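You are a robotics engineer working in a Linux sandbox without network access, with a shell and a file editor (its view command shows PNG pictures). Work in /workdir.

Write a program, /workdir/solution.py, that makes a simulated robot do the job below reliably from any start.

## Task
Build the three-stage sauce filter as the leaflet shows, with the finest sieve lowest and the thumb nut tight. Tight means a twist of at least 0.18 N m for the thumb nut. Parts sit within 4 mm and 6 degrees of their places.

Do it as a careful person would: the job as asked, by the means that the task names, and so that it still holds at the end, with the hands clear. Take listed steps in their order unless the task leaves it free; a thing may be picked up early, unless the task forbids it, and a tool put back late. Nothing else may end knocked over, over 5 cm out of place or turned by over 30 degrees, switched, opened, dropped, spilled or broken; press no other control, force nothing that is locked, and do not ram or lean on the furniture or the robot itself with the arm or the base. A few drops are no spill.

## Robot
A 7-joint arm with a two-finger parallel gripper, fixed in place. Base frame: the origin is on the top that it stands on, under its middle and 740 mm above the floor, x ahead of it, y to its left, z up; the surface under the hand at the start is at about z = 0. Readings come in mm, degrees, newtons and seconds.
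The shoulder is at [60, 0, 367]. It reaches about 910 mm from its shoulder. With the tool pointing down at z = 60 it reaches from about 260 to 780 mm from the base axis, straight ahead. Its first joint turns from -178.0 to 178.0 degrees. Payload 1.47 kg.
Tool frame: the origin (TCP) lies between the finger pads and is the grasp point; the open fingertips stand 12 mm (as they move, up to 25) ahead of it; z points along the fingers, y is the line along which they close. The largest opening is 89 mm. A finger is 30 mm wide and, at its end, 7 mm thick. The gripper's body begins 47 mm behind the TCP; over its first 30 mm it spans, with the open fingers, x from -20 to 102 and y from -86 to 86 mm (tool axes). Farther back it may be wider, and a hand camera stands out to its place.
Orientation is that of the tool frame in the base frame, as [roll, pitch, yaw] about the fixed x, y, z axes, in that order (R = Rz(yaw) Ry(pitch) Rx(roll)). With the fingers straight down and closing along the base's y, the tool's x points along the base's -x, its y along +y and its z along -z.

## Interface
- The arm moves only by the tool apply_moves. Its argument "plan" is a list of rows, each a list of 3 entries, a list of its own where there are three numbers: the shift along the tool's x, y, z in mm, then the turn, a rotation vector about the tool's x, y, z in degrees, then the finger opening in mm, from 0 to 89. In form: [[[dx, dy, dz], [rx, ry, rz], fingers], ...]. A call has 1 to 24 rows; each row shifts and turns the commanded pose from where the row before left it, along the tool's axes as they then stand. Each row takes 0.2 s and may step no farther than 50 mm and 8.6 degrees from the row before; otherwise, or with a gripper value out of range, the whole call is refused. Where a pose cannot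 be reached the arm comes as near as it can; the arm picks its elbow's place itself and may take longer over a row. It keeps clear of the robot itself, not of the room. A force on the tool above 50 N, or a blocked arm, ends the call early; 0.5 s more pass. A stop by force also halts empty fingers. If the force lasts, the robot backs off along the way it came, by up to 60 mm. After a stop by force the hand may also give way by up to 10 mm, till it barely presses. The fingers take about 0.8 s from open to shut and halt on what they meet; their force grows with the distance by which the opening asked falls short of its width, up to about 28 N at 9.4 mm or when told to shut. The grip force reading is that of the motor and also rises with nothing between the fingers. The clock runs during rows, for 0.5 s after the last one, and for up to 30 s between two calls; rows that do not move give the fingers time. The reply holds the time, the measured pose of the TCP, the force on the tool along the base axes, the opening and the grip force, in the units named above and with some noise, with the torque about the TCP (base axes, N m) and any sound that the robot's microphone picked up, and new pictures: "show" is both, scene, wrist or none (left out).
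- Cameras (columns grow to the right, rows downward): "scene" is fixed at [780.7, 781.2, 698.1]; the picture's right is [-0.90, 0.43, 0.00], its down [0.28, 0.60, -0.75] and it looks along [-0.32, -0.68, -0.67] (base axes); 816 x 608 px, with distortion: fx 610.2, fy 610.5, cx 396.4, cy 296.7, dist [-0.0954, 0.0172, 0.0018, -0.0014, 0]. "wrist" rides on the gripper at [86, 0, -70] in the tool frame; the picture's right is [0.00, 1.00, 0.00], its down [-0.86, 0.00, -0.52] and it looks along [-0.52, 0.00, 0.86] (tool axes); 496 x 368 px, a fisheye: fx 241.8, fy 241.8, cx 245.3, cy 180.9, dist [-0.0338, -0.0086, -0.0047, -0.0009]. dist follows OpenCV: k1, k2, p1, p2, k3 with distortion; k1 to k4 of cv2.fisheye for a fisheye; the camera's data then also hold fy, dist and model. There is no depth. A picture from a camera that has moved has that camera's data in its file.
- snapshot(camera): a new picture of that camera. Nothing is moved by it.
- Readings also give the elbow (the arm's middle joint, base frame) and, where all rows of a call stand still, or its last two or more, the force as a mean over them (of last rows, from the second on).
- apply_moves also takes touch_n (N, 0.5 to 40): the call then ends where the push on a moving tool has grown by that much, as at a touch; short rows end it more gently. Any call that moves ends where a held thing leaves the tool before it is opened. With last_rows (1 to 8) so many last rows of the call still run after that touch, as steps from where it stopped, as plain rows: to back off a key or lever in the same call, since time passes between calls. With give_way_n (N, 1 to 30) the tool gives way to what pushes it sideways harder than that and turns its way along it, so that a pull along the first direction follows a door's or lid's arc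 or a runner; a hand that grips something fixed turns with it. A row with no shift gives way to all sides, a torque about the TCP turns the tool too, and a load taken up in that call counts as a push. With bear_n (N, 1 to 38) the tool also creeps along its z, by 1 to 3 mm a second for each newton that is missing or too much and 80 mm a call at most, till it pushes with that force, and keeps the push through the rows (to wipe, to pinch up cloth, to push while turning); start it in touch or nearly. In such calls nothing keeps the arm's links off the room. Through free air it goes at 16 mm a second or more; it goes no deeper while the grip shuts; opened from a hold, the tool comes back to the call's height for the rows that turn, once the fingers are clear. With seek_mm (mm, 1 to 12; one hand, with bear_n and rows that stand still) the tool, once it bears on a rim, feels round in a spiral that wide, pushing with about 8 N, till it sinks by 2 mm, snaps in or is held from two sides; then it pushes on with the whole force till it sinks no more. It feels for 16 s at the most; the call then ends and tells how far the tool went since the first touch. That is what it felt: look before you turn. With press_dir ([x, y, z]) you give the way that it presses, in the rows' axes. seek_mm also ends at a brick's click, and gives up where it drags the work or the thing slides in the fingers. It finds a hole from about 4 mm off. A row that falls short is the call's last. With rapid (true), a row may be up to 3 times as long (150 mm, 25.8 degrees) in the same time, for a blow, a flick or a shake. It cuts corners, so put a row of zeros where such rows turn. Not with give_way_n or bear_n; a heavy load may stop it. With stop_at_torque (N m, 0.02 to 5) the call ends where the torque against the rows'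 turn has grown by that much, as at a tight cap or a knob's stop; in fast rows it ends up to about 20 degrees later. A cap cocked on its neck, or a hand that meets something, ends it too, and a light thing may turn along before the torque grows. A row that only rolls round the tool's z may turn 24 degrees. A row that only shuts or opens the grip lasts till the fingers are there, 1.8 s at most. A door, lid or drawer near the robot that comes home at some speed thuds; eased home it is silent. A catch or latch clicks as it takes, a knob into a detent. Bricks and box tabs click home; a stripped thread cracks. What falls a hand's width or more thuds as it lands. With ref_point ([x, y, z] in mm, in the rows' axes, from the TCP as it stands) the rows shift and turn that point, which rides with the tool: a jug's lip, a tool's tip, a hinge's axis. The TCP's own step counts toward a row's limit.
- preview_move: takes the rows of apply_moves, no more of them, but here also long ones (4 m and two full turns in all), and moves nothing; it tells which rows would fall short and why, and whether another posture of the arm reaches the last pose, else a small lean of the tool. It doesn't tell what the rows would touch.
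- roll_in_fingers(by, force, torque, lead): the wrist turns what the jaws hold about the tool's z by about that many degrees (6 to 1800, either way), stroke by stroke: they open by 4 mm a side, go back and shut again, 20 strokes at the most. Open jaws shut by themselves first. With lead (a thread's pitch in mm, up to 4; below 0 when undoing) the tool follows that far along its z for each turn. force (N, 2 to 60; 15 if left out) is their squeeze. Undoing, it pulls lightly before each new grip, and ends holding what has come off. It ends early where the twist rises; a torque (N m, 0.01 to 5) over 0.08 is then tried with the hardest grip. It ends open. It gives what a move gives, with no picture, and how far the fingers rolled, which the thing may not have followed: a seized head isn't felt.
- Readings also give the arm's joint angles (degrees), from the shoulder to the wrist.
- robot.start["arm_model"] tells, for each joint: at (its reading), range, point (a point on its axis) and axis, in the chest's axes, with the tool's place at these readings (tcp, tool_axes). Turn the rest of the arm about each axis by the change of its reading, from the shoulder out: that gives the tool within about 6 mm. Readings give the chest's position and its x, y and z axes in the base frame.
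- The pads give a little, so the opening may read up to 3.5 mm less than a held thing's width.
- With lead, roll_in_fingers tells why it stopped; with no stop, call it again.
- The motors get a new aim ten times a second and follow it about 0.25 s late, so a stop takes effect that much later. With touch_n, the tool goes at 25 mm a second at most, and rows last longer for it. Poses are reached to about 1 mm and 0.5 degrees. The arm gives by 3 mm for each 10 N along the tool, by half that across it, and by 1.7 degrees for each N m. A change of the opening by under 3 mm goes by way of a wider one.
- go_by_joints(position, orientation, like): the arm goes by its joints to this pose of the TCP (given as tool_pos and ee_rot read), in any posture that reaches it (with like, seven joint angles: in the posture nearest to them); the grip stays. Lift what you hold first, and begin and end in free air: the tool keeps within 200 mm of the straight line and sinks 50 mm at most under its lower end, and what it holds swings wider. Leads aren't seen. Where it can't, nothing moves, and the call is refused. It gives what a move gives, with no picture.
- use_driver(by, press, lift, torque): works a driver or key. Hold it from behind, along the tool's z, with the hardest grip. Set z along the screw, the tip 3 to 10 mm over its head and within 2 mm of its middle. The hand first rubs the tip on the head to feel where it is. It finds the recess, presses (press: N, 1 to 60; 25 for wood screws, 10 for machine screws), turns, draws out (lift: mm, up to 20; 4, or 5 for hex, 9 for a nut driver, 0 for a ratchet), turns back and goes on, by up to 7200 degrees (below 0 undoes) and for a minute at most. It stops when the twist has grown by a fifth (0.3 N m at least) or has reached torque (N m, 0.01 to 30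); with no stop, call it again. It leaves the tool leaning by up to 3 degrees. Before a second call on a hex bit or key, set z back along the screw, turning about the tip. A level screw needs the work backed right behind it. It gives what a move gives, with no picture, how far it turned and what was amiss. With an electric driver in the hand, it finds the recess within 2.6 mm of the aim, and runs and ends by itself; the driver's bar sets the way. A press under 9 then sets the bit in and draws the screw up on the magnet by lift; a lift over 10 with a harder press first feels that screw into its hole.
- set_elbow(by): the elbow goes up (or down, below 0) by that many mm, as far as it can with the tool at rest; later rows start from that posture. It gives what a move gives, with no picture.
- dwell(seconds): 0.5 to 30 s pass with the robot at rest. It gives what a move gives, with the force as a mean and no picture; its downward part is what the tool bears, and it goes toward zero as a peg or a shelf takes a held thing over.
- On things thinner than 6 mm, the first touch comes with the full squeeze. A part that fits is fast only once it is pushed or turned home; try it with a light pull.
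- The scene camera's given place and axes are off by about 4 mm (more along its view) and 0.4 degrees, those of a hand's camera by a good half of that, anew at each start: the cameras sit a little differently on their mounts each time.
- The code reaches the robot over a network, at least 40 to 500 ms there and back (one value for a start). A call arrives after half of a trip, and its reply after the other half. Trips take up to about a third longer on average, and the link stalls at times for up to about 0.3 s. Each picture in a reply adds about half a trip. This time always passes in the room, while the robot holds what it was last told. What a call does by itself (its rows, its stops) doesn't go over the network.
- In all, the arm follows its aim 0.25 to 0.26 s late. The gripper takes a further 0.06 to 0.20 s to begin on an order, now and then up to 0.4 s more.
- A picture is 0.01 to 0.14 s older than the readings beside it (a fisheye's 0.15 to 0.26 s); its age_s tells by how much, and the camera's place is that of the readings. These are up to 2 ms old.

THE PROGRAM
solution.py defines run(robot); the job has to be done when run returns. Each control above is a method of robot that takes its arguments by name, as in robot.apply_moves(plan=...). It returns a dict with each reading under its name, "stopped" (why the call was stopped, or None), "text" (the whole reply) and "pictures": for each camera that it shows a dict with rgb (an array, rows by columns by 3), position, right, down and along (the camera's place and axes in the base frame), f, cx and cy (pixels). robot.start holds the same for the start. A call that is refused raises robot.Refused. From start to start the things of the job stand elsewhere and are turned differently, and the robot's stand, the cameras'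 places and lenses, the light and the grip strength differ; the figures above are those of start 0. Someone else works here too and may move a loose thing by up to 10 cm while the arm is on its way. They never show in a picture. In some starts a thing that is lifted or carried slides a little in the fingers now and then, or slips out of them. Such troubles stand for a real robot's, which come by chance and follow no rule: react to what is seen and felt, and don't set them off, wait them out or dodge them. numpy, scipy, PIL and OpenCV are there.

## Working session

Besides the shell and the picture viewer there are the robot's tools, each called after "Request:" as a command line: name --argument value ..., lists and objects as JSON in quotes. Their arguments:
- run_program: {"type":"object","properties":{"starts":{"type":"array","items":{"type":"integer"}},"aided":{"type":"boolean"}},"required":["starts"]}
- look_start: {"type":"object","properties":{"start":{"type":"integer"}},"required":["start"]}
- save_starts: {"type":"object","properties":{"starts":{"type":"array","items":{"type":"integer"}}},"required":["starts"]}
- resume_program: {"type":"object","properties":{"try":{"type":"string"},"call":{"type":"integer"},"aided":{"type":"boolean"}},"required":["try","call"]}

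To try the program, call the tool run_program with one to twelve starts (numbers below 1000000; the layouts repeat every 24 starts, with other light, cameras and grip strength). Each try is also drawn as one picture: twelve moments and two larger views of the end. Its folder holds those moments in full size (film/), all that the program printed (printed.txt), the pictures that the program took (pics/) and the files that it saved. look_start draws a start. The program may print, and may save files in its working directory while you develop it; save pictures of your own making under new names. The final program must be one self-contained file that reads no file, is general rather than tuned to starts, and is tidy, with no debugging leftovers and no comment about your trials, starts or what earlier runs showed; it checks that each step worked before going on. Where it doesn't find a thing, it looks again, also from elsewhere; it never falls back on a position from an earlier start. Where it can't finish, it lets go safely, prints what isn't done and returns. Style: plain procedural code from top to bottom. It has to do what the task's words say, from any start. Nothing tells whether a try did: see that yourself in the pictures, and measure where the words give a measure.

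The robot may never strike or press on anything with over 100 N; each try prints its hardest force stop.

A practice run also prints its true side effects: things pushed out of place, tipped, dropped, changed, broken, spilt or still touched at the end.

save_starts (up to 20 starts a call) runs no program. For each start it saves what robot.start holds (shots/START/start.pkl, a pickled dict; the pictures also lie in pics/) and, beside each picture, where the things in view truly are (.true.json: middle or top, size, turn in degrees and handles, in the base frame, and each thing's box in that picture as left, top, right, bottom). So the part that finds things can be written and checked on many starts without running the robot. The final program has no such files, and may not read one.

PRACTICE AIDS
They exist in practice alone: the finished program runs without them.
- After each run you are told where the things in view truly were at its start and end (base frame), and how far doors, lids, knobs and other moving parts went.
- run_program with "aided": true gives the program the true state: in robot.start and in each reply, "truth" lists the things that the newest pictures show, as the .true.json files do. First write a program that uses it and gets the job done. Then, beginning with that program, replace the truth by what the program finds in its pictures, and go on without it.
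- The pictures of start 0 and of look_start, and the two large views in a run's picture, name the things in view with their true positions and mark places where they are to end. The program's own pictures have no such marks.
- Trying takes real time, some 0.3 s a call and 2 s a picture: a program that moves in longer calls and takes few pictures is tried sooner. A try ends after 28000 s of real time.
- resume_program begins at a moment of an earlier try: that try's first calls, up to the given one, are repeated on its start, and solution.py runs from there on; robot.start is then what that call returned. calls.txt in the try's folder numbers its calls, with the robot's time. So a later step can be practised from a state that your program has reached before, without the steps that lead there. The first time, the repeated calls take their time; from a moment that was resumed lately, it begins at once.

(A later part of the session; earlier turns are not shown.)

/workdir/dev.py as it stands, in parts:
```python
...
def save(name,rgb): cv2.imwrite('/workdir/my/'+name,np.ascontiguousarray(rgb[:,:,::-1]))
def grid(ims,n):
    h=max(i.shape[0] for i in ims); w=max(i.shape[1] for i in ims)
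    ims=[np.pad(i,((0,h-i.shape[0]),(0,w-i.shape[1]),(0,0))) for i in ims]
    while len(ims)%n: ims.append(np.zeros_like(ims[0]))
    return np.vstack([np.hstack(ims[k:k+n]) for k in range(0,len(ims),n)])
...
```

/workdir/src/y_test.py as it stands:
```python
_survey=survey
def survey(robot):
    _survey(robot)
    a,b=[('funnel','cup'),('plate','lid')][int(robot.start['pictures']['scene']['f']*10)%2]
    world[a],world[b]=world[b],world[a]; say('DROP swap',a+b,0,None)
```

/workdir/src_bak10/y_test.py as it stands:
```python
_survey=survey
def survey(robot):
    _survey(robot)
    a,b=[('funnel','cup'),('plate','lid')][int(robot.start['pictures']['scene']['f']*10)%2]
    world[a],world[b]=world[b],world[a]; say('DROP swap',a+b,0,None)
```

```bash
cd /workdir && cat src/i_survey.py src/e_parts.py
```

```text
# ---------------------------------------------------------------- looking over the table

# The order in which parts are looked for. Among the faint ones, each may pass for one that follows it.
PLAIN = ["blue", "yellow", "red", "sleeve", "arm", "lid"]
FAINT = ["funnel", "cup", "plate", "nut", "jar"]
fitted = []


class Stuck(Exception):
    """The job can't go on."""


def view_from_above(robot, place, away, height, show="wrist"):
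    """Looks down on a place from a height, with the camera on the side that a direction points to."""
    out = (place - arm["shoulder"]) * [1, 1, 0]
    position = arm["shoulder"] * [1, 1, 0] + unit(out) * np.clip(np.linalg.norm(out), 300, 600) + height * UP
    joints, _ = posture(frame(turn(UP, bearing(away)) @ DOWNWARD, position), joints_now())
    if joints is not None:
        travel(robot, joints)
    return look(robot, show=show)


def strip():
    """The part of the table that the things lie on."""
    return world["stand"] @ frame(p=[50, 0, 0]), (300, 500)


def far_side():
    """The direction across the strip that points away from the robot."""
    across = world["stand"][:3, 0]
    return across * np.sign(across @ (strip()[0][:3, 3] - arm["shoulder"]))


def remount(views, mount):
    views[0]["camera"]["mount"] = mount
    for view in views:
        view["T"] = view["told"] @ mount


def find(name, views, area, least=SEEN):
    """Looks for a thing and notes where it is; tells whether it was found."""
    if name == "leaflet":
        sides = [strip()[0] @ frame(turn(UP, a)) @ frame(p=[190, 0, 0]) for a in (0, 180)]
        q, T = search_flat(name, views, sides, 170)
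    elif "board" in name:
        q, T = search_flat(name, views, [strip()[0] @ frame(p=[0, 240 if "left" in name else -240, 0])], 70)
    else:
        q, T = search(name, views, area)
    say("find", name, q, T)
    if q > least:
        world[name] = T
    return q > least


def tune_cameras(views, scene):
    """Corrects both cameras' mounts by the things found so far."""
    names = [name for name in world if name in ORDER + ["stand"]]
    things = [[FORM[name], world[name], [5, 5, 2, 3, 3, 3] if name in ORDER else [5, 5, 0.3, 0.01, 0.01, 2]]
              for name in names]
    remount(views, calibrate(views, things + [[FINGER_EDGES, None, [1e-3] * 6]], [3, 3, 3, 0.2, 0.2, 0.2], (1.5, 1, 0.7)))
    world.update({name: thing[1] for name, thing in zip(names, things)})
    things = [[FORM[name], world[name], [0.01] * 6] for name in names]
    remount([scene], calibrate([scene], things, [4, 4, 6, 0.4, 0.4, 0.4], (6, 4, 2.5, 1.5, 1, 0.7)))


def look_over(robot):
    """Looks down on the whole strip; gives those views and the clearest one of the scene camera."""
    along, place = np.cross(UP, far_side()), strip()[0][:3, 3]
    offsets = np.array([1, 0, -1]) * np.copysign(270, along @ (tool()[:3, 3] - place))
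    views, scenes = zip(*[view_from_above(robot, place + offset * along, far_side(), 310, "both") for offset in offsets])
    return list(views), max(scenes, key=lambda view: view["free"].mean())


def tell_apart(pair, views):
    """Swaps two parts that look alike, if they fit each other's places better than their own."""
    places = [carry(world[name], middle(name)) * [1, 1, 0] for name in reversed(pair)]
    qualities, poses = zip(*[best_near(name, views, place, 12, {}) for name, place in zip(pair, places)])
    if min(qualities) > 0 and sum(qualities) > sum(quality(name, world[name], views) for name in pair):
        world.update(zip(pair, poses))


def find_parts(robot, views, scene):
    """Finds the loose parts, and looks from elsewhere for those that the views don't show."""
    loose = [name for name in PLAIN + FAINT if name not in fitted]
    for name in loose:
        if name not in world:
            find(name, views + [scene], strip())
    if "funnel" in loose and "funnel" in world:
        if "cup" in world:
            tell_apart(["funnel", "cup"], views + [scene])
        world.setdefault("holder", frame(p=world["funnel"][:3, 3] * [1, 1, 0] + 10 * UP))
    for name in loose:
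        if name in world:
            world[name] = refit(name, world[name], views)[1]
    for name in loose:
        if name not in world:
            hunt(robot, name)


def survey(robot):
    """Finds the stand, the leaflet, the boards and the parts."""
    first = wrist_view(robot.start)
    eye = scene_view(robot.start)["T"]
    focus = eye[:3, 3] - eye[:3, 2] * eye[2, 3] / eye[2, 2]
    rise_to(robot, 340)
    views = []
    for offset in (0, 40, -40):
        out = turn(UP, offset) @ ((focus - arm["shoulder"]) * [1, 1, 0])
        views += view_from_above(robot, arm["shoulder"] + out, out, 340)
        remount(views + [first], calibrate(views + [first], [[FINGER_EDGES, None, [1e-3] * 6]], [3, 3, 3, 0.2, 0.2, 0.2],
                                           (6, 4, 2.5, 1.5, 1, 0.7)))
        learn_table(views + [first], focus)
        if find("stand", views, (frame(p=focus), (300, 300)), 0.35):
            break
    else:
        raise Stuck("the stand was not found")
    views, scene = look_over(robot)
    learn_table(views, strip()[0][:3, 3])
    learn_table([scene], strip()[0][:3, 3])
    find("stand", views, (world["stand"], (200, 200)))
    for name in PLAIN:
        find(name, views, strip())
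    tune_cameras(views, scene)
    for name in ("leaflet", "left board", "right board"):
        find(name, views + [scene], None, 0.15)
    across = [world[name][:3, 0] for name in ("stand", "leaflet", "left board", "right board") if name in world]
    skew = np.median([(bearing(way) - bearing(far_side()) + 90) % 180 - 90 for way in across])
    table["middle"] = frame(turn(UP, bearing(far_side()) + skew), strip()[0][:3, 3])
    find("holder", views, strip(), 0.4)
    find_parts(robot, views, scene)


def survey_again(robot, wanted):
    """Forgets the loose parts and finds them anew: the wanted one may have been taken for another, or have fallen over."""
    fallen.add(wanted)
    for name in ORDER[len(fitted):]:
        world.pop(name, None)
    rise_to(robot, 310)
    hand["opening"] = 89.0
    find_parts(robot, *look_over(robot))


def hunt(robot, name):
    """Looks for a part from several sides, first round about where it last was and then all over the table.
    The longer the search, the fainter a find may be. Tells whether there was one."""
    along, place = np.cross(UP, far_side()), strip()[0][:3, 3]
    rounds = [(place - back * far_side(), (250, 0, -250), height, swivel, (strip()[0], size)) for back, height, swivel, size
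              in ((0, 310, 0, (300, 500)), (90, 290, 35, (300, 500)), (170, 360, -35, (450, 650)))]
    if name in world:
        place = carry(world.pop(name), centre(name)) * [1, 1, 0]
        rounds.insert(0, (place, (80, -80), 270, 0, (frame(p=place), (200, 200))))
    rise_to(robot, 270)
    hand["opening"], best = 89.0, (0.0, None, None)
    for k, (place, offsets, height, swivel, area) in enumerate(rounds):
        away, side = turn(UP, swivel) @ far_side(), np.copysign(1, along @ (tool()[:3, 3] - place))
        views, scenes = zip(*[view_from_above(robot, place + side * offset * along, away, height, "both") for offset in offsets])
        views += (max(scenes, key=lambda view: sample(view["free"], project(view, spots(place, 200, 15))).mean()),)
        best = max(best, (*search(name, views, area), views), key=lambda one: one[0])
        say("hunt", name, best[0], best[1])
        if best[0] > SEEN - 0.035 * k:
            world[name] = refit(name, *best[1:])[1]
            watch(views, name)
            return True
    return False


def move_filter(shift):
    """Notes that the stand has moved, with all that is on it."""
    for name in ["stand"] + fitted:
        world[name] = shift @ world[name]


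def find_stand_again(robot):
    """Looks from several sides whether the stand has moved. A faint find, as under a tall stack, is too rough to
    count unless it is far off."""
    rise_to(robot, 340)
    for swivel in (0, 70, -70):
        away = turn(UP, swivel) @ far_side()
        views = view_from_above(robot, strip()[0][:3, 3] - 60 * away, away, 340, "both")
        held = {hand["part"]: world[hand["part"]]} if hand["part"] else {}
        views = [without(view, held) for view in screened("stand", world["stand"], views)]
        q, T = search_flat("stand", views, [world["stand"]], 130)
        say("again", "stand", q, T)
        if q > SEEN - 0.05:
            if q > SEEN + 0.05 or np.linalg.norm((T - world["stand"])[:3, 3]) > 15:
                move_filter(T @ inverse(world["stand"]))
            return


def track(name, views, reach):
    """Brings a loose thing's pose up to date, looking so far round about where it may have moved or turned over.
    Tells whether it shows."""
    q, T = refit(name, world[name], views)
    say("track", name, q, T)
    if q < SEEN + 0.1 or name in fallen or name == "nut":
        if name not in ORDER:
            other_q, other = search_flat(name, screened(name, T, views), [world[name]], reach)
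        else:
            other_q, other = search(name, views, (frame(p=carry(world[name], middle(name)) * [1, 1, 0]), (reach, reach)))
        say("   search", name, other_q, other)
        if other_q > q + (0.12 if q > SEEN + 0.1 and name != "nut" else 0.04):
            q, T = max((q, T), refit(name, other, views), key=lambda one: one[0])
    if q > SEEN - 0.04 and name == "stand":
        move_filter(T @ inverse(world[name]))
    elif q > SEEN - 0.04:
        world[name] = T
    return q > SEEN - 0.04


def watch(views, target):
    """Checks that the other loose things in view are still where they were."""
    for name, T in list(world.items()):
        if name not in [target, "holder"] + fitted and "board" not in name:
            hidden = screened(name, T, views)
            if in_view(name, T, hidden) > 0.6 and max(quality(name, settle(name, T, [view]), [view]) for view in hidden) < 0.22:
                track(name, views, 130)


# ---------------------------------------------------------------- the things of the job (origin: bottom middle)

def rectangle(x0, x1, y0, y1, z):
    return loop((x0, y0, z), (x1, y0, z), (x1, y1, z), (x0, y1, z))


def hoop(r, z, x=0.0, n=24):
    return np.array([r * heading(a) + [x, 0, z] for a in np.arange(n) * 360 / n])


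SEAT = 83.0
POST = block(-5.7, 5.7, -5.7, 5.7, 13, 119)
BASE = block(-26, 128.7, -59.7, 59.7, 0, 13)
HUB = block(-12.8, 12.8, -12.8, 12.8, 0, 25.8)
SIEVE = shape([lathe([(22.5, 0), (25.3, 0), (25.3, 6.8), (28.7, 6.8), (28.5, 23.9), (26, 24.2), (26, 8.5), (22.5, 8.5),
                      (22.5, 6), (0, 6), (0, 5), (22.5, 5)], rings=[0, 1, 3, 4, 5, 8])])
BOARD = shape(blocks=[block(-95, 95, -140, 140, 0, 10)], lines=rectangle(-95, 95, -140, 140, 10), step=8)
FORM = {
    "stand": shape([lathe([(28.5, 13), (31.5, 13), (31.5, 17), (28.5, 17)], SEAT),
                    lathe([(0, 119), (3.8, 119), (3.8, 129), (0, 129)], rings=[2])], [BASE, POST],
                   rectangle(*BASE[:, 0], *BASE[:, 1], 13) + box_lines(POST)),
    "jar": shape([lathe([(0, 0), (26.3, 0), (26.7, 2), (26.7, 51), (22.9, 58), (22.9, 63), (22.7, 64), (0, 64)],
                        rings=[1, 6])], clear=True),
    "sleeve": shape([lathe([(9.3, 0), (13.1, 0), (13.1, 82), (9.3, 82)])]),
    "arm": shape([lathe([(22.5, 0.4), (33.8, 0.4), (33.8, 7.8), (22.5, 7.8)], SEAT)], [HUB, block(12.8, 52, -8.8, 8.8, 0, 7.8)],
                 box_lines(HUB) + rectangle(-6.3, 6.3, -6.3, 6.3, 25.8)
                 + [((12.8, y, z), (50, y, z)) for y in (-8.8, 8.8) for z in (0, 7.8)]),
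    "nut": shape([lathe([(0, 10), (4.5, 10), (4.5, 0), (11.2, 0), (11.2, 10), (15.6, 10), (15.6, 22.9), (0, 22.9)],
                        rings=[2, 3, 5, 6])], step=1.5),
    "funnel": shape([lathe([(4, 0), (6, 0), (6, 15), (20.5, 31.5), (20.5, 34), (28.8, 34), (28.8, 51.6), (26.2, 51.6),
                            (26.2, 37.5), (19.2, 36.8), (4, 15)], rings=[1, 5, 6, 7, 8, 9])]),
    "blue": SIEVE,
    "yellow": SIEVE,
    "red": SIEVE,
    "cup": shape([lathe([(22, 0), (25.1, 0), (25.1, 7.8), (29, 7.8), (29, 42.9), (26.1, 42.9), (26.1, 9), (22.2, 9)],
                        rings=[1, 3, 4, 5, 7])]),
    "plate": shape([lathe([(0, 0), (24.3, 0), (24.7, 2.4), (2.7, 2.4), (2.7, 17), (6.1, 17), (6.1, 30.4), (0, 30.4)],
                          rings=[1, 2, 5, 6])], step=2),
    "lid": shape([lathe([(0, 0), (25.3, 0), (25.3, 7.8), (29.7, 7.8), (29.9, 9.8), (8, 9.8), (9.6, 12.5), (9.7, 25.2),
                         (8, 27), (0, 27)], rings=[1, 3, 4, 6, 7])], step=2),
    "holder": shape([lathe([(21, 0), (27.5, 0), (27.5, 36), (21, 36)], rings=[1, 2, 3])]),
    "leaflet": shape(lines=loop((0, -210, 2), (0, 210, 2), (152, 210, 265), (152, -210, 265)), step=10),
    "left board": BOARD,
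    "right board": BOARD,
}

# Each thing's colour, and points that have this colour from whatever side they are seen.
SKIN = {
    "stand": ("green", np.vstack([hoop(45, 13, 60), hoop(18, 13, 60, 8)])),
    "jar": ("pale", hoop(15, 30)),
    "sleeve": ("black", np.vstack([hoop(9, z, n=6) for z in (8, 30, 52, 74)])),
    "arm": ("green", np.vstack([hoop(28, 4, SEAT, 12), hoop(9, 12, n=8), hoop(4, 4, 35, 4)])),
    "nut": ("black", hoop(11, 16)),
    "funnel": ("pale", hoop(27.5, 48)),
    "blue": ("blue", hoop(27.5, 21)),
    "yellow": ("yellow", hoop(27.5, 21)),
    "red": ("red", hoop(27.5, 21)),
    "cup": ("pale", hoop(27.5, 39)),
    "plate": ("black", hoop(3, 24)),
    "lid": ("black", hoop(6, 19)),
    "holder": ("brown", hoop(24, 28)),
    "leaflet": ("white", np.array([[152 * k, y, 265 * k] for k in (0.03, 0.4, 0.95) for y in range(-200, 201, 50)])),
    "left board": ("wood", hoop(80, 10)),
    "right board": ("wood", hoop(80, 10)),
}

# The tilts at which a part may come to rest after a fall.
TUMBLED = {"jar": (90, 180), "nut": (180,), "funnel": (56, 90, 180), "blue": (90, 180), "yellow": (90, 180),
           "red": (90, 180), "cup": (90, 180), "plate": (124,), "lid": (143, 180)}

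# What gives a thing away: level rings of a colour, or of edges, with their height and their inner and outer radius.
CLUE = {
    "stand": [("green", 13, -9, 55)],
    "jar": [("edge", 1, 24, 29), ("edge", 64, 20, 25)],
    "sleeve": [("black", 15, -9, 12)],
    "arm": [("green", 6, 23, 33), ("edge", 8, 31, 36), ("edge", 4, 20, 25)],
    "nut": [("black", 18, -9, 14)],
    "funnel": [("edge", 52, 25, 30)],
    "blue": [("blue", 20, 24, 30)],
    "yellow": [("yellow", 20, 24, 30)],
    "red": [("red", 20, 24, 30)],
    "cup": [("edge", 43, 25, 30)],
    "plate": [("edge", 2, 22, 28), ("black", 24, -9, 6)],
    "lid": [("edge", 10, 27, 33), ("black", 20, -9, 9)],
    "holder": [("brown", 30, 21, 28)],
}

# Ranges of log(red / green), log(blue / green) and brightness, all measured against the table top.
TINT = {
    "blue": [(-9, 0.1), (0.3, 9), (0, 9)],
    "yellow": [(0.12, 0.55), (-9, -0.4), (0.2, 9)],
    "red": [(0.55, 9), (-0.4, 9), (0, 9)],
    "brown": [(0.3, 0.8), (-0.8, -0.1), (0.1, 1.1)],
    "black": [(-0.08, 0.3), (-0.2, 0.3), (-1, 0.68)],
    "green": [(-9, 0.02), (-0.15, 0.25), (-1, 0.75)],
    "pale": [(-0.25, 0.32), (-0.3, 0.28), (0.45, 9)],
    "wood": [(0.12, 0.35), (-0.35, -0.02), (0.5, 9)],
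    "white": [(0.02, 0.25), (0.03, 0.3), (0.8, 9)],
}


def box_gap(box, points):
    x, y, z = (np.maximum(box[0, k] - points[..., k], points[..., k] - box[1, k]) for k in range(3))
    inside = np.minimum(np.maximum(np.maximum(x, y), z), 0)
    return np.sqrt(np.maximum(x, 0) ** 2 + np.maximum(y, 0) ** 2 + np.maximum(z, 0) ** 2) + inside


def drum_gap(radius, low, high, points):
    a, b = np.hypot(points[..., 0], points[..., 1]) - radius, abs(points[..., 2] - (low + high) / 2) - (high - low) / 2
    return np.hypot(np.maximum(a, 0), np.maximum(b, 0)) + np.minimum(np.maximum(a, b), 0)


def gap(name, T, points):
    """Distance of points from a thing, taken as solid; below zero inside it."""
    p = carry(inverse(T), points)
    if name == "leaflet":
        return np.maximum(box_gap(block(0, 193, -210, 210, -50, 265), p), p @ [-0.867, 0, 0.498])
    gaps = [box_gap(box, p) for box in FORM[name]["blocks"]]
    gaps += [drum_gap(*drum, p - solid["at"]) for solid in FORM[name]["lathes"] for drum in solid["drums"]]
    return np.min(gaps, 0)


PLINTH = block(-145, 145, -132, 212, 62, 102)
WALL = [block(365, 900, -2000, 2000, -100, 2000), block(140, 900, -2000, 2000, 660, 2000)]
table = {}


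def robot_gap(points):
    """Distance of points from the robot's own plate and column."""
    return np.minimum(box_gap(PLINTH, points), drum_gap(66, 0, 450, points - [60, 0, 0]))


def fixture_gap(points):
    """Distance of points from the pole on the robot's plate, the wall behind the table and the shelf on it."""
    gaps = [drum_gap(32, 100, 1500, points - [-97, 177, 0])]
    gaps += [box_gap(box, carry(inverse(table["middle"]), points)) for box in WALL if table]
    return np.min(gaps, 0)


def fingertip(opening):
    """How far the fingertips stand ahead of the TCP."""
    return np.sqrt(55 ** 2 - (opening / 2 - 9) ** 2) - 30.04


def pads(opening):
    h, t = opening / 2, fingertip(opening)
    return [block(-15, 15, h, h + 7, t - 39, t), block(-15, 15, -h - 7, -h, t - 39, t)]


def fingers(opening):
    h, t = opening / 2, fingertip(opening)
    boxes = [block(-9, 9, h + 7, h + 13, t - 39, t - 11), block(-14, 14, h, h + 17, t - 55, t - 38),
             block(-8, 8, h + 10, h + 30, t - 75, t - 46), block(-8, 8, h + 10, h + 52 - h / 4.5, t - 100, t - 60)]
    return pads(opening) + boxes + [np.sort(box * [1, -1, 1], 0) for box in boxes]


PALM = [block(-20, 20, -52, 52, -77, -47), block(-38, 38, -52, 52, -152, -77), block(-38, 38, -38, 38, -250, -152),
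        block(-57, -33, -17, 17, -119, -82), block(70, 109, -19, 19, -102, -64), block(30, 85, -15, 15, -135, -85)]
FINGER_EDGES = shape(lines=[np.array(line) * [1, side, 1] for side in (-1, 1) for line in (
    [(15, 47, 10.4), (15, 50.5, 10.4)], [(12, 44.4, 10.2), (-12, 44.4, 10.2)], [(-15, 44.4, 7), (-15, 44.4, -22)],
    [(15, 51.7, 10), (15, 51.7, 2)], [(9, 57.4, -3), (9, 57.4, -16)])], step=1.5)
```

```bash
cd /workdir && cat rv.py mk.sh; python rp.py 034_start238 2>&1 | tail -c 3000
```

```text
# view logged wrist pictures with the state the program had just after: rv.py run call:names ...
from dev import *
import glob
G=load(*sorted(p[4:-3] for p in glob.glob('src/[a-j]_*.py')))
G['say']=lambda *a:None
def log(run): return pickle.load(open(f'runs/{run}/log.pkl','rb'))
def restore(L,i,after=True):
    st=L[min(i+1,len(L)-1) if after else i][3]
    G['learn_arm'](L[0][2])
    for k in ('world','cameras','hand'): G[k].clear(); G[k].update(st[k])
    G['fallen'].clear(); G['fallen'].update(st.get('fallen',())); G['table'].clear(); G['table'].update(st.get('table',{}))
    if 'table' not in st and 'leaflet' in G['world']:
        fs=G['far_side'](); skew=np.median([(bearing(G['world'][n][:3,0])-bearing(fs)+90)%180-90 for n in ("stand","leaflet","left board","right board") if n in G['world']])
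        G['table']['middle']=frame(turn(UP,bearing(fs)+skew),G['strip']()[0][:3,3])
    G['fitted'][:]=st['fitted']; G['hand']['reply']=L[i][2]
def tile(L,i,names,cam='wrist',size=400,pad=25):
    restore(L,i); v=G[cam+'_view'](L[i][2])
    items=[(G['FORM'][n],G['world'][n]) for n in names if n in G['world']]
    im=overlay(G,v,items,s=size,pad=pad) if items else cv2.resize(v['rgb'],None,fx=size/v['rgb'].shape[1],fy=size/v['rgb'].shape[1],interpolation=cv2.INTER_AREA)
    cv2.putText(im,str(i),(2,12),0,.45,(255,255,0)); return im
if __name__=='__main__':
    ims=[]
    for a in sys.argv[1:]:
        if '_start' in a: L=log(a); continue
        p=(a+'::').split(':'); ims.append(tile(L,int(p[0]),p[1].split(','),'scene' if p[2] else 'wrist'))
    save('rv.png',grid(ims,min(4,len(ims))))
#!/bin/bash
cd /workdir; cat src/[a-j]_*.py ${1:+src/y_test.py} src/z_log.py > solution.py; python -c "import solution"

== 034_start238
#3 find stand 0.33 [540, 124, 0] 0 | #6 find stand 0.47 [539, 124, 0] 0 | #13 find stand 0.47 [543, 121, 0] 0 | #13 find blue 0.51 [213, -29, 7] 3 | #13 find yellow 0.48 [344, 104, 8] 0 | #13 find red 0.59 [285, 31, 9] 0 | #13 find sleeve 0.59 [619, 378, 9] 1 | #13 find arm 0.55 [679, 298, 9] 1 | #13 find lid 0.74 [442, 27, 10] 1 | #13 find leaflet 0.80 [584, 27, 0] 0 | #13 find left board 0.55 [317, -1, 0] 0 | #13 find right board 0.67 [653, 335, 0] 0 | #13 find holder 0.27 [555, 313, 10] 0 | #13 find funnel 0.39 [563, 266, 10] 4 | #13 find cup 0.34 [304, -139, 7] 9 | #13 find plate 0.36 [404, -62, 8] 14 | #13 find nut 0.31 [644, 159, -4] 1 | #13 find jar 0.48 [681, 441, 10] 0 | 
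```

```bash
cd /workdir && cat src/j_work.py
```

```text
# ---------------------------------------------------------------- taking a part

def distance(name, a, b):
    """How far apart two poses of a part are: at its grip (mm) and in its axis (degrees)."""
    point, k = GRIP[name][1] * UP, 0 if name == "arm" else 2
    return np.linalg.norm(carry(a, point) - carry(b, point)), angle(a[:3, k], b[:3, k])


def aligned(name, T, like):
    """A round part's pose, turned about its own axis till it is nearest to another."""
    return T if name == "arm" else frame(swing(like[:3, 2], T[:3, 2]) @ like[:3, :3], T[:3, 3])


def note_miss(name, T):
    """Notes a place where a part seemed to be but was not, so that the next search doubts it."""
    misses.setdefault(name, []).append(carry(T, centre(name)))


def draw_back(robot, rise):
    slide(robot, shifted(hand["aim"], rise * way_in(hand["aim"])))


def let_go(robot, rise=70):
    """Opens the fingers and draws the hand back."""
    name, hand["part"] = hand["part"], None
    set_fingers(robot, gape(name, hand["grip"]))
    draw_back(robot, rise)


def pick(robot, name, plan, banned):
    """Takes a part as planned, if it is where the plan has it, and lifts it. Grips that fail are banned."""
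    _, planned, grip, joints = plan
    world[name] = planned
    if not travel(robot, joints):
        banned.append(planned @ grip)
        draw_back(robot, 50)
        return False
    hand["opening"] = width(name, grip) + 20.0
    views = look(robot, show="both")
    if not track(name, views[:1], 35) and not track(name, views, 35):
        note_miss(name, planned)
        hunt(robot, name)
        return False
    watch(views, name)
    apart, turned = distance(name, planned, world[name])
    pose = aligned(name, world[name], planned)
    T, opening = pose @ grip, approach(name, pose, grip)[1]
    if apart > 25 or turned > 8 or opening is None:
        return False
    close = look(robot, shifted(T, 40 * way_in(T)))
    q, pose = refit(name, world[name], close)
    say("close", name, q, pose)
    if q < SEEN - 0.1 or distance(name, pose, world[name])[0] > 8:
        world[name] = pose if q > SEEN else world[name]
        banned.append(T)
        draw_back(robot, 50)
        return False
    pose = world[name] = aligned(name, refit(name, pose, close + views[:1])[1], planned)
    T, hand["opening"] = pose @ grip, float(opening)
    above = shifted(T, 35 * way_in(T))
    follow(robot, line(hand["aim"], above, 5) + line(above, T, 4), touch_n=4)
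    if np.linalg.norm((T - tool())[:3, 3]) > 3:
        say("blocked", name, 0, inverse(T) @ tool())
        banned.append(T)
        draw_back(robot, 70)
        return False
    set_fingers(robot, 0)
    held = inverse(tool()) @ pose
    held[1, 3] -= carry(held, carry(grip, 15 * UP) * UP)[1]
    hand["part"], hand["grip"] = name, inverse(held)
    say("shut", name, hand["reply"]["opening"], held)
    if abs(hand["reply"]["opening"] - width(name, grip) + 0.5) > 3:
        banned.append(T)
        note_miss(name, pose)
        let_go(robot, HOVER)
        hunt(robot, name)
        return False
    misses.clear()
    off, clear = shifted(T, 10 * UP), shifted(T, max(HOVER, JOINT[name][3] + 10) * UP)
    follow(robot, line(hand["aim"], off, 5) + line(off, clear, 20))
    return True


def take(robot, name, to_fit):
    """Gets a part into the fingers. If it can't be fitted as it is held, gives the tilt to put it down with."""
    banned = []
    for attempt in range(16):
        if attempt == 6 or name not in world and not hunt(robot, name):
            survey_again(robot, name)
        if name not in world:
            raise Stuck(f"the {name} was not found within reach")
        plan, tilt = choose_pick(name, to_fit, joints_now(), banned)
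        say("plan" if tilt is None else f"aside{tilt}", name, plan[0], plan[1])
        if np.isinf(plan[0]):
            if attempt > 2 and not banned:
                note_miss(name, world[name])
            banned.clear()
            hunt(robot, name)
        elif pick(robot, name, plan, banned):
            return tilt
    raise Stuck(f"the {name} could not be taken")


def measure_grip(view):
    """Finds how the part sits in the fingers; it may have slid down in them or, after a knock, have tilted."""
    name, held = hand["part"], inverse(hand["grip"])
    views = [dict(nearby(view), T=inverse(view["tool"]) @ view["T"])]
    down = -view["tool"][2, :3] * [1, 0, 1]
    sideways = 0.3 if name == "nut" else 0.8
    guesses = [(0, 0, [sideways, 0.5, 0.3, 0.2, 0.2, 0.3], 0.05)]
    guesses += [(slid, 0, [sideways / 2, 0.5, 1, 0.2, 0.2, 0.3], 0) for slid in (3, 5.5, 8, 11, 14)]
    if name != "nut":
        guesses += [(slid, tilt, [2, 0.5, 2, 0.2, 5, 0.3], -0.14) for slid in (0, 6) for tilt in (-20, -7, 7, 20)]
    best = (0, 0, held)
    for slid, tilt, slack, bonus in guesses:
        if best[0] < 0.8 + bonus:
            guess = moved(held, np.r_[slid * down, 0, tilt, 0], fingertip(width(name, hand["grip"])) * UP)
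            T = fit(FORM[name], guess, views, slack, (4, 2.5, 1.5, 1.0, 0.7))
            q = edge_share(name, T, views)
            aside = np.linalg.norm(np.cross(carry(T, centre(name)) - carry(held, centre(name)), down))
            best = max(best, (q + bonus - 0.025 * min(aside, 3), q, T), key=lambda one: one[0])
    say("grip", name, best[1], inverse(held) @ best[2])
    if best[1] > SEEN - 0.1:
        hand["grip"] = inverse(best[2])
    world[name] = view["tool"] @ inverse(hand["grip"])


def over(goal, turned, height):
    """The tool's pose that has the held part at a height over its goal."""
    return shifted(frame(turned, goal[:3, 3]) @ hand["grip"], height * UP)


def put_aside(robot, name, tilt):
    """Puts the held part down on a free spot, with a tilt. Where it lands too early or not at all, another is tried."""
    tried = []
    for _ in range(4):
        tried.append(free_spot(name, tried))
        _, goal, joints = best_rest(name, hand["grip"], tried[-1], tilt, joints_now())
        if joints is not None and travel(robot, joints):
            measure_grip(look(robot)[0])
            high, near, low = (over(goal, goal[:3, :3], height) for height in (40, 14, -14))
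            landed = not (slide(robot, near, 5, touch_n=4) and slide(robot, low, 1.5, touch_n=2))
            if not landed or world[name][2, 3] > goal[2, 3] + 8 * len(tried):
                say("taken", name, landed, world[name])
                slide(robot, high)
                continue
            say("put", name, 0, world[name])
            let_go(robot)
            if tilt or name == "funnel":
                fallen.add(name)
                hunt(robot, name)
            return
    raise Stuck(f"there is nowhere to put the {name}")


# ---------------------------------------------------------------- fitting a part

HOME = 2.8
STACK = ORDER[ORDER.index("funnel"):]

# The quality that a part must show in its place: more where the rim of its bare mate looks like it.
LEAST_IN_PLACE = {"jar": 0.28, "funnel": 0.33, "plate": 0.1, "lid": 0.35}


def locate(name, T, views):
    """Fits a level thing of known height to the views, from a pose that may be some millimetres off."""
    views = screened(name, T, views)
    guesses = [T, sweep(name, T, views, 21, 3)[1]]
    poses = [fit(FORM[name], guess, views, [3, 3, 0.01, 0.01, 0.01, 3], (4, 2.5, 1.5, 1.0, 0.7)) for guess in guesses]
    return max(((quality(name, T, views), T) for T in poses), key=lambda one: one[0])


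def measure_mate(name, views):
    """Finds the part's mate anew; tells whether it shows. The whole filter is taken to have moved with it,
    unless it is a loose part of the stack and only a little off."""
    mate = JOINT[name][0]
    q, T = locate(mate, world[mate], views)
    say("mate", mate, q, T)
    if q > 0.2 and mate in STACK and distance(mate, T, world[mate])[0] < 8:
        world[mate] = T
    elif q > 0.2:
        move_filter(T @ inverse(world[mate]))
    return q > 0.2


def still_to_go(name):
    return world[name][2, 3] - JOINT[name][2]


def lower(robot, name, top):
    """Takes the tool to a pose and then down till the held part meets something; tells whether it did."""
    way = still_to_go(name) + top[2, 3] - hand["aim"][2, 3] + 12
    poses = line(hand["aim"], top, 2.5) + line(top, shifted(top, -way * UP), 1.5 if way < 27 else 3)
    touched = not follow(robot, poses, touch_n=3)
    say("pushed", name, still_to_go(name), inverse(seat(name)) @ world[name])
    return touched


def feel_in(robot, name):
    """Feels for the way in where the held part bears on a rim, and lowers it on."""
    for _ in range(3):
        before = still_to_go(name)
        if before > HOME:
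            press(robot, 8, [hand["aim"]] * 2, seek_mm=4)
            say("sought", name, still_to_go(name), inverse(seat(name)) @ world[name])
        if not HOME < still_to_go(name) < before - 1.5:
            return
        lower(robot, name, hand["aim"])


def centre_on_ring(robot, name):
    """Eases the held part, within its play, toward the ring's axis, so that the stack grows straight."""
    off = (seat("funnel") - world[name])[:3, 3] * [1, 1, 0]
    if np.linalg.norm(off) > 0.6:
        slide(robot, shifted(hand["aim"], unit(off) * min(np.linalg.norm(off), 1.5)), 0.8)
        say("eased", name, np.linalg.norm(off), inverse(seat("funnel")) @ world[name])


def catch_thread(robot, again):
    """Turns the nut on the stud, on a later attempt after feeling for it; tells by a light pull whether it has caught."""
    if again:
        press(robot, 5, [hand["aim"]] * 2, seek_mm=3)
    say("sought", "nut", still_to_go("nut"), inverse(seat("nut")) @ world["nut"])
    turned = moved(hand["aim"], np.r_[0, 0, 0, 0, 0, -min(138, 165 - joints_now()[6])], world["nut"][:3, 3])
    press(robot, 3, line(hand["aim"], turned, 30))
    seated = hand["aim"]
    follow(robot, [shifted(seated, 3.5 * UP)] * 4)
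    pull = -hand["reply"].get("mean force", hand["reply"]["contact_force"])[2]
    say("pull", "nut", pull, inverse(seat("nut")) @ world["nut"])
    slide(robot, shifted(seated, UP))
    return pull > 1.5


def tighten(robot):
    """Screws the nut down; tells whether the twist rose as it should."""
    hand["part"] = None
    set_fingers(robot, gape("nut", hand["grip"]))
    R = swing(tool()[:3, 2], -UP) @ tool()[:3, :3]
    axis = frame(R, world["nut"][:3, 3] + (GRIP["nut"][1] + fingertip(GRIP["nut"][0])) * UP)
    slide(robot, axis @ inverse(tool()) @ hand["aim"])
    tight = False
    for _ in range(5):
        reply = robot.roll_in_fingers(by=1800, force=15, torque=0.26, lead=1.25)
        take_note(reply, pose_of(reply))
        say("rolled", "nut", reply["fingers rolled"], tool())
        tight = "torque asked" in (reply["stopped"] or "")
        if tight:
            break
    hand["opening"] = reply["opening"]
    draw_back(robot, 70)
    return tight


def push_home(robot, name, turned, views, again):
    """Lowers the held part into its mate; tells whether it got all the way, or for the nut onto the thread."""
    depth = JOINT[name][3]
    views = look(robot, over(seat(name), seat(name)[:3, :3] if name == "arm" else turned, depth + 8)) + views
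    measure_grip(views[0])
    measure_mate(name, views)
    top = over(seat(name), seat(name)[:3, :3] if name == "arm" else turned, depth + 3)
    if not lower(robot, name, top @ inverse(tool()) @ hand["aim"]):
        return False
    if name == "nut":
        return still_to_go(name) > 3 and catch_thread(robot, again)
    if again or name not in STACK:
        feel_in(robot, name)
    home = -6 < still_to_go(name) <= HOME
    if home and name in STACK:
        centre_on_ring(robot, name)
    return home


def fit_part(robot, name):
    """Takes the held part to its place and fits it, still holding it; tells whether that worked."""
    rise, stand_checked, again = JOINT[name][3] + 25, False, False
    for _ in range(4):
        near = np.r_[joints_now()[:6], -70] if name == "nut" else joints_now()
        _, T, joints = best_place(name, hand["grip"], seat(name), rise, near)
        if joints is None or not travel(robot, joints):
            return False
        views = look(robot)
        measure_grip(views[0])
        if not measure_mate(name, views) and not stand_checked:
            find_stand_again(robot)
            stand_checked = True
        elif push_home(robot, name, T[:3, :3], views, again):
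            return True
        else:
            slide(robot, shifted(hand["aim"], (rise - still_to_go(name)) * UP), 10)
            again = True
    return False


def sieve_shows(view):
    """Whether the top sieve's red rim shows in the cup, where the splash plate would hide it. The middle is left out,
    for the plate's stem may mirror red."""
    mouth = np.vstack([hoop(r, 43, n=4 * r) for r in range(7, 23)])
    across = heading(bearing(carry(inverse(world["cup"]), view["T"][:3, 3])) + 90)
    return tinted(nearby(view), carry(world["cup"], mouth[abs(mouth @ across) > 6]), "red")[0].mean() > 0.005


def sits(name, views):
    """Whether the views show a part level in its place; if so, notes just where."""
    q, level = locate(name, seat(name), views)
    hidden = screened(name, level, views)
    free = fit(FORM[name], level, hidden, [3, 3, 3, 3, 3, 3], (4, 2.5, 1.5, 1.0, 0.7))
    say("level", name, q, inverse(seat(name)) @ level)
    say("free", name, quality(name, free, hidden), inverse(seat(name)) @ free)
    askew = name != "plate" and (abs(free[2, 3] - level[2, 3]) > 4 or angle(free[:3, 2], UP) > 5)
    if q < LEAST_IN_PLACE.get(name, 0.24) or askew and quality(name, free, hidden) > q + 0.06:
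        return False
    world[name] = level
    measured = (name == "plate" or JOINT[name][0] not in STACK) and measure_mate(name, views)
    off = distance(name, level, seat(name))[0]
    if name == "plate" and name in fallen:
        return off < 4 and not any(map(sieve_shows, views))
    return off < (4 if measured and name == "jar" else 12)


def perched(name, views):
    """The likeliest pose for a part that has come to rest askew on its mate."""
    views, pivot = screened(name, seat(name), views), carry(seat(name), centre(name))
    guesses = [moved(seat(name), np.r_[0, 0, 4, tilt * heading(a)], pivot) for tilt in (10, 20, 32) for a in range(0, 360, 45)]
    guesses += [shifted(seat(name), z * UP) for z in range(0, JOINT[name][3] + 4, 4)]
    tries = sorted((sweep(name, T, views, 9, 3) for T in guesses), key=lambda one: -one[0])
    poses = [settle(name, T, views, (4, 2.5, 1.5, 1.0, 0.7)) for _, T in tries[:5]]
    return max(poses, key=lambda T: quality(name, T, views))


def in_place(robot, name):
    """Looks where a part has got to after it left the fingers; tells whether it sits in its place."""
    hand["opening"] = 89.0
    views, left_at = look(robot), world[name]
    if JOINT[name][0] in ["stand"] + fitted and np.linalg.norm((left_at - seat(name))[:2, 3]) < 60:
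        if sits(name, views):
            return True
        rise_to(robot, 300)
        views += view_from_above(robot, seat(name)[:3, 3], turn(UP, 70) @ tool()[:3, 0], 300)
        if sits(name, views):
            return True
        fallen.add(name)
        world[name] = perched(name, views)
        if track(name, views, 35):
            return False
    hunt(robot, name)
    return False


# ---------------------------------------------------------------- the job

def slipped(robot, name):
    print(f"The {name} slipped out of the fingers.")
    fallen.add(name)
    rise_to(robot, max(200, tool()[2, 3] + 60))


def clear_away(robot, name):
    """Moves a part to a free spot, where that can be done."""
    for _ in range(3):
        if name not in world or np.isinf(choose_pick(name, False, joints_now(), [])[0][0]):
            return
        try:
            return put_aside(robot, name, take(robot, name, False))
        except Slipped:
            slipped(robot, name)
            in_place(robot, name)


def check_stack(robot):
    """Looks the stack over from the top down; what has come off it is to be fitted again."""
    while fitted and fitted[-1] in STACK:
        name = fitted.pop()
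        view_from_above(robot, seat(name)[:3, 3], far_side(), 280)
        if in_place(robot, name):
            return fitted.append(name)


def work_on(robot, name):
    """Takes a part once, and fits it or puts it down where it can be taken better."""
    try:
        tilt = take(robot, name, True)
        if tilt is not None:
            return put_aside(robot, name, tilt)
        if not fit_part(robot, name):
            put_aside(robot, name, 0)
            return check_stack(robot)
        if name == "nut":
            done = tighten(robot)
        else:
            let_go(robot)
            fallen.discard(name)
            done = True
    except Slipped:
        slipped(robot, name)
        done = name != "nut"
    if in_place(robot, name) and done:
        fitted.append(name)


def build(robot):
    """Gets the parts into their places in the leaflet's order."""
    taken = []
    while fitted != ORDER:
        name = ORDER[len(fitted)]
        if taken.count(name) == 9:
            raise Stuck(f"the {name} could not be fitted")
        if taken.count(name) == 4:
            survey_again(robot, name)
        taken.append(name)
        work_on(robot, name)


def set_down(robot):
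    """Lowers what the hand holds till it rests on something, and lets go."""
    try:
        slide(robot, shifted(hand["aim"], -hand["aim"][2, 3] * UP), 4, touch_n=3)
        let_go(robot)
    except Slipped:
        pass


def run(robot):
    for knowledge in (world, table, cameras, fallen, misses, fitted):
        knowledge.clear()
    hand.update(opening=89.0, part=None)
    learn_arm(robot.start)
    take_note(robot.start, pose_of(robot.start))
    try:
        survey(robot)
        for name in awkward_parts(joints_now()):
            clear_away(robot, name)
        build(robot)
        print("The filter is built and the thumb nut is tight.")
    except Exception as trouble:
        print(f"Not done: {trouble}. Still to fit: {', '.join(name for name in ORDER if name not in fitted)}.")
        if hand["part"]:
            set_down(robot)
    rise_to(robot, 340)
```

```bash
cd /workdir && cat src/d_view.py dev.py; python - <<'E'
from dev import *
ims=[cv2.imread(f'runs/034_start238/pics/{i:03d}_wrist.png')[...,::-1].copy() for i in (11,13,73,77,79,81)]
save('a.png',grid(ims,3))
E
```

```text
# ---------------------------------------------------------------- pictures

def project(view, points):
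    """Pixel places of points in the base frame."""
    c = (points - view["T"][:3, 3]) @ view["T"][:3, :3]
    k = view["dist"]
    if view["fisheye"]:
        r = np.hypot(c[..., 0], c[..., 1]) + 1e-9
        a = np.minimum(np.arctan2(r, c[..., 2]), 1.4)
        s = a * a
        xy = c[..., :2] * (a * (1 + s * (k[0] + s * (k[1] + s * (k[2] + s * k[3])))) / r)[..., None]
    else:
        depth = np.maximum(c[..., 2], 0.8 * np.hypot(c[..., 0], c[..., 1]) + 1e-9)
        x, y = c[..., 0] / depth, c[..., 1] / depth
        s = x * x + y * y
        g = 1 + s * (k[0] + s * (k[1] + s * k[4]))
        xy = np.stack([x * g + 2 * k[2] * x * y + k[3] * (s + 2 * x * x),
                       y * g + 2 * k[3] * x * y + k[2] * (s + 2 * y * y)], -1)
    return xy * view["f"] + view["centre"]


def sample(image, uv):
    """An image's values at pixel places; zero outside it."""
    flat = uv.reshape(-1, 2).astype(np.float32)
    padded = np.zeros((len(flat) // 1000 + 1, 1000, 2), np.float32)
    padded.reshape(-1, 2)[:len(flat)] = flat
    values = cv2.remap(image, padded, None, cv2.INTER_LINEAR)
    return values.reshape(-1, *image.shape[2:])[:len(flat)].reshape(*uv.shape[:-1], *image.shape[2:])


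def blur(image, sigma):
    return cv2.GaussianBlur(image, (0, 0), sigma)


def base_view(picture):
    axes = np.array([picture["right"], picture["down"], picture["along"]]).T
    view = {"rgb": picture["rgb"], "T": frame(Rotation.from_matrix(axes).as_matrix(), picture["position"]),
            "f": np.array([picture["f"], picture["fy"]]), "centre": np.array([picture["cx"], picture["cy"]]),
            "dist": picture["dist"], "fisheye": picture["model"] == "fisheye", "fields": {}}
    image = blur(picture["rgb"].astype(np.float32), 0.6)
    gx, gy = cv2.Scharr(image, -1, 1, 0) / 32, cv2.Scharr(image, -1, 0, 1) / 32
    view["tensor"] = np.stack([(gx * gx).mean(2), (gx * gy).mean(2), (gy * gy).mean(2)], -1)
    energy = view["tensor"][..., 0] + view["tensor"][..., 2]
    view["floor"] = (3 * np.median(energy) + (0.006 * (blur(image.mean(2), 3) + 30)) ** 2).astype(np.float32)
    view["free"] = np.ones(energy.shape, np.float32)
    return view


def field(view, sigma):
    """Which way the picture's edges run, as the cosine and sine of twice the angle, smoothed by about sigma pixels."""
    level = int(np.clip(np.round(2 * np.log2(sigma)), -1, 6))
    if level not in view["fields"]:
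        xx, xy, yy = np.moveaxis(view["tensor"], -1, 0)
        ways = np.stack([xx - yy, 2 * xy], -1) * (view["free"] / (xx + yy + view["floor"]))[..., None]
        view["fields"][level] = blur(ways, 2 ** (level / 2))
    return view["fields"][level]


def edges_in(view, form, T):
    """The shape's seen edge points: in the base frame, in pixels, their pixel normals and their length in pixels."""
    points, tangents = contour(form, carry(inverse(T), view["T"][:3, 3]))
    points = carry(T, points)
    uv = project(view, points)
    along = project(view, points + tangents @ T[:3, :3].T) - uv
    length = np.linalg.norm(along, axis=1) * form["step"]
    keep = sample(view["free"], uv) > 0.99
    for screen, place in view.get("screens", ()):
        local, eye = carry(inverse(place), points), carry(inverse(place), view["T"][:3, 3])
        rays = unit(eye - local)
        keep &= np.isinf(hits(screen, local + 0.5 * rays, rays))
    return points[keep], uv[keep], unit(along[keep])[:, ::-1] * [1, -1], length[keep]


def edge_peaks(view, uv, normals, reach):
    """Along each normal: where the picture has edges that run the right way, and how clear and sharp they are (0 to 1)."""
    steps = np.arange(-reach - 2.5, reach + 2.6, 0.5)
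    places = uv[:, None] + steps[:, None] * normals[:, None]
    tensor = sample(view["tensor"], places)
    nx, ny = normals[:, :1], normals[:, 1:]
    across = tensor[..., 0] * nx * nx + 2 * tensor[..., 1] * nx * ny + tensor[..., 2] * ny * ny
    energy = tensor[..., 0] + tensor[..., 2]
    clarity = np.clip((5 * across - 4 * energy) / (energy + sample(view["floor"], uv)[:, None]), 0, 1)
    g = np.sqrt(np.maximum(across, 0))
    left, mid, right = g[:, 4:-6], g[:, 5:-5], g[:, 6:-4]
    peak = (mid > left) & (mid >= right)
    sharp = np.clip(2.2 - 3.3 * np.minimum(g[:, :-10], g[:, 10:]) / (mid + 1e-6), 0, 1)
    offsets = steps[5:-5] + 0.25 * (left - right) / np.minimum(left - 2 * mid + right, -1e-6) * peak
    return offsets, clarity[:, 5:-5] * peak * sharp * (sample(view["free"], places[:, 5:-5]) > 0.99)


def pixel_slopes(view, points, normals, pivot):
    """How far edge points move along their pixel normals for a shift (mm) and a turn (degrees) about the pivot."""
    uv = project(view, points)
    shift = np.stack([((project(view, points + e) - uv) * normals).sum(1) for e in np.eye(3)], 1)
    return np.hstack([shift, np.radians(np.cross(points - pivot, shift))])


def moved(T, delta, pivot):
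    R = turn(delta[3:], np.linalg.norm(delta[3:]))
    return frame(R @ T[:3, :3], R @ (T[:3, 3] - pivot) + pivot + delta[:3])


def matches(offsets, clarity, expected, band):
    """The likeliest edge for each point, and how much it is believed."""
    belief = clarity * np.exp(-0.5 * ((offsets - expected[:, None]) / band) ** 2)
    total = belief.sum(1)
    return (belief * offsets).sum(1) / (total + 1e-9), total / (total + 0.25)


def fit(form, T, views, slack, widths=(2.5, 1.5, 1.0, 0.7)):
    """Moves a shape onto the pictures' edges. slack: how far it may be off, as 3 shifts and 3 turns (base axes)."""
    core = form["points"].mean(0)
    prior = np.diag(1 / np.array(slack, float) ** 2)
    gone = np.zeros(6)
    for band in widths:
        pivot = carry(T, core)
        rows = []
        for view in views:
            points, uv, normals, length = edges_in(view, form, T)
            if len(points):
                rows.append((pixel_slopes(view, points, normals, pivot), np.minimum(length, 3) / 6,
                             *edge_peaks(view, uv, normals, np.ceil(2.5 * band + 1))))
        if not rows:
            break
        slopes, weight, offsets, clarity = (np.concatenate(column) for column in zip(*rows))
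        delta = np.zeros(6)
        for _ in range(4):
            target, belief = matches(offsets, clarity, slopes @ delta, band)
            w = slopes.T * (weight * belief / band ** 2)
            delta = np.linalg.solve(w @ slopes + prior, w @ target - prior @ gone)
        gone += delta
        T = moved(T, delta, pivot)
    return T


def support(view, form, T):
    """The length in pixels of the shape's edges in a view, and how much of it the picture bears out.
    That counts for less if it all runs one way, as the edge of something else may."""
    _, uv, normals, length = edges_in(view, form, T)
    if not len(uv):
        return np.zeros(2)
    offsets, clarity = edge_peaks(view, uv, normals, 2)
    borne = length * (clarity * np.exp(-0.5 * (offsets / 0.9) ** 2)).max(1)
    ways = (normals @ np.array([heading(a)[:2] for a in range(0, 180, 15)]).T) ** 4
    share = borne.sum() / length.sum() + 1e-6
    weakest = ((borne @ ways + 5 * share) / (length @ ways + 5)).min() / share
    return np.array([length.sum(), borne.sum() * min(1, 0.35 + 1.2 * weakest)])


def calibrate(views, things, spread, widths=(2.5, 1.5, 1.0, 0.7)):
    """Finds the error of a camera's mount (a pose in its own axes) together with the poses of things.
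    Each thing is [shape, pose, slack]; a pose of None stands for the hand."""
    mount = inverse(views[0]["told"]) @ views[0]["T"]
    slack = np.concatenate([spread] + [thing[2] for thing in things])
    prior = np.diag(1 / slack ** 2)
    gone = np.zeros(len(slack))
    gone[:6] = [*mount[:3, 3], *rotvec(mount[:3, :3])]
    for band in widths:
        rows = []
        for view in views:
            R, eye = view["T"][:3, :3], view["T"][:3, 3]
            for i, (form, T, _) in enumerate(things):
                seen, T = (view, T) if T is not None else (dict(view, free=view["lens"]), view["tool"])
                points, uv, normals, length = edges_in(seen, form, T)
                if not len(points):
                    continue
                slopes = np.zeros((len(points), len(slack)))
                slopes[:, :6] = -(pixel_slopes(view, points, normals, eye).reshape(-1, 2, 3) @ R).reshape(-1, 6)
                slopes[:, 6 * i + 6:6 * i + 12] = pixel_slopes(view, points, normals, T[:3, 3])
                rows.append((slopes, np.minimum(length, 3) / 6,
                             *edge_peaks(seen, uv, normals, np.ceil(2.5 * band + 1))))
        slopes, weight, offsets, clarity = (np.concatenate(column) for column in zip(*rows))
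        delta = np.zeros(len(slack))
        for _ in range(6):
            target, belief = matches(offsets, clarity, slopes @ delta, band)
            w = slopes.T * (weight * belief / band ** 2)
            delta = np.linalg.solve(w @ slopes + prior, w @ target - prior @ gone)
        gone += delta
        mount = mount @ moved(np.eye(4), delta[:6], np.zeros(3))
        for view in views:
            view["T"] = view["told"] @ mount
        for i, thing in enumerate(things):
            if thing[1] is not None:
                thing[1] = moved(thing[1], delta[6 * i + 6:6 * i + 12], thing[1][:3, 3])
    return mount
import pickle,json,numpy as np,cv2,sys
sys.path.insert(0,'/workdir/src')
from a_geom import *
np.set_printoptions(precision=2,suppress=True,linewidth=170)
def start(s): return pickle.load(open(f'/workdir/shots/{s}/start.pkl','rb'))
def truth(s):
    d={}
    for c in ('wrist','scene'):
        for t in json.load(open(f'/workdir/shots/{s}/pics/000_{c}.true.json'))['things']: d[t['name']]=t
    return d
def proj(p,X):
    X=np.asarray(X,float); C=np.array([p['right'],p['down'],p['along']]); Y=(X-p['position'])@C.T
    z=np.maximum(Y[...,2],1e-3); x=Y[...,0]/z; y=Y[...,1]/z; k=p['dist']
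    if p['model']=='fisheye':
        r=np.hypot(Y[...,0],Y[...,1])+1e-9; t=np.arctan2(r,Y[...,2]); td=t*(1+k[0]*t**2+k[1]*t**4+k[2]*t**6+k[3]*t**8)
        x=Y[...,0]/r*td; y=Y[...,1]/r*td
    else:
        r2=x*x+y*y; g=1+k[0]*r2+k[1]*r2**2+k[4]*r2**3
        x,y=x*g+2*k[2]*x*y+k[3]*(r2+2*x*x),y*g+k[2]*(r2+2*y*y)+2*k[3]*x*y
    return np.stack([x*p['f']+p['cx'],y*p['fy']+p['cy']],-1)
def ortho(p,z,x0,x1,y0,y1,s=1.):
    xs=np.arange(x0,x1,1/s); ys=np.arange(y1,y0,-1/s)
    X,Y=np.meshgrid(xs,ys); uv=proj(p,np.stack([X,Y,np.full_like(X,z)],-1)).astype(np.float32)
    return cv2.remap(p['rgb'],uv[...,0],uv[...,1],cv2.INTER_LINEAR)
def save(name,rgb): cv2.imwrite('/workdir/my/'+name,np.ascontiguousarray(rgb[:,:,::-1]))
def grid(ims,n):
    h=max(i.shape[0] for i in ims); w=max(i.shape[1] for i in ims)
    ims=[np.pad(i,((0,h-i.shape[0]),(0,w-i.shape[1]),(0,0))) for i in ims]
    while len(ims)%n: ims.append(np.zeros_like(ims[0]))
    return np.vstack([np.hstack(ims[k:k+n]) for k in range(0,len(ims),n)])
def load(*names):
    g={}
    exec(''.join(open(f'/workdir/src/{n}.py').read() for n in names),g)
    return g
def pose_of(r): return frame(Rotation.from_euler('xyz', r['ee_rot'], degrees=True).as_matrix(), r['tool_pos'])
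def plane_view(p,O,U,V,u0,u1,v0,v1,s,step=20,gamma=1):
    us=np.arange(u0,u1,1/s); vs=np.arange(v0,v1,1/s); A,B=np.meshgrid(us,vs)
    uv=proj(p,O+A[...,None]*U+B[...,None]*V).astype(np.float32)
    im=cv2.remap(p['rgb'],uv[...,0],uv[...,1],cv2.INTER_CUBIC)
    im=(255*(im/255.)**gamma).astype(np.uint8)
    if step:
      ov=im.copy()
      for u in range(int(np.ceil(u0/step))*step,int(u1),step):
        x=int(round((u-u0)*s)); cv2.line(ov,(x,0),(x,im.shape[0]),(255,0,0) if u else (255,255,0),1); cv2.putText(im,str(u),(x+2,10),0,.35,(255,255,0))
      for v in range(int(np.ceil(v0/step))*step,int(v1),step):
        y=int(round((v-v0)*s)); cv2.line(ov,(0,y),(im.shape[1],y),(255,0,0) if v else (255,255,0),1); cv2.putText(im,str(v),(0,y-2),0,.35,(255,255,0))
      im=cv2.addWeighted(im,.7,ov,.3,0)
    return im
def overlay(G,view,items,box=None,s=3,gamma=.7,pad=12):
    uvs=[G['edges_in'](view,f,T)[1] for f,T in items]
    if box is None:
        a=np.vstack(uvs); lo=np.maximum(a.min(0)-pad,0).astype(int); hi=(a.max(0)+pad).astype(int); box=(*lo,*hi)
    im=view['rgb'][box[1]:box[3],box[0]:box[2]]
    if s>20: s=s/max(im.shape[:2])
    im=cv2.resize((255*(im/255.)**gamma).astype(np.uint8),None,fx=s,fy=s,interpolation=cv2.INTER_CUBIC)
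    for k,uv in enumerate(uvs):
        for u in uv:
            cv2.circle(im,tuple(np.round(((u-box[:2]+.5)*s-.5)*16).astype(int).tolist()),14,[(255,0,255),(255,0,0),(0,0,255),(0,255,255)][k%4],-1,cv2.LINE_AA,4)
    return im
```

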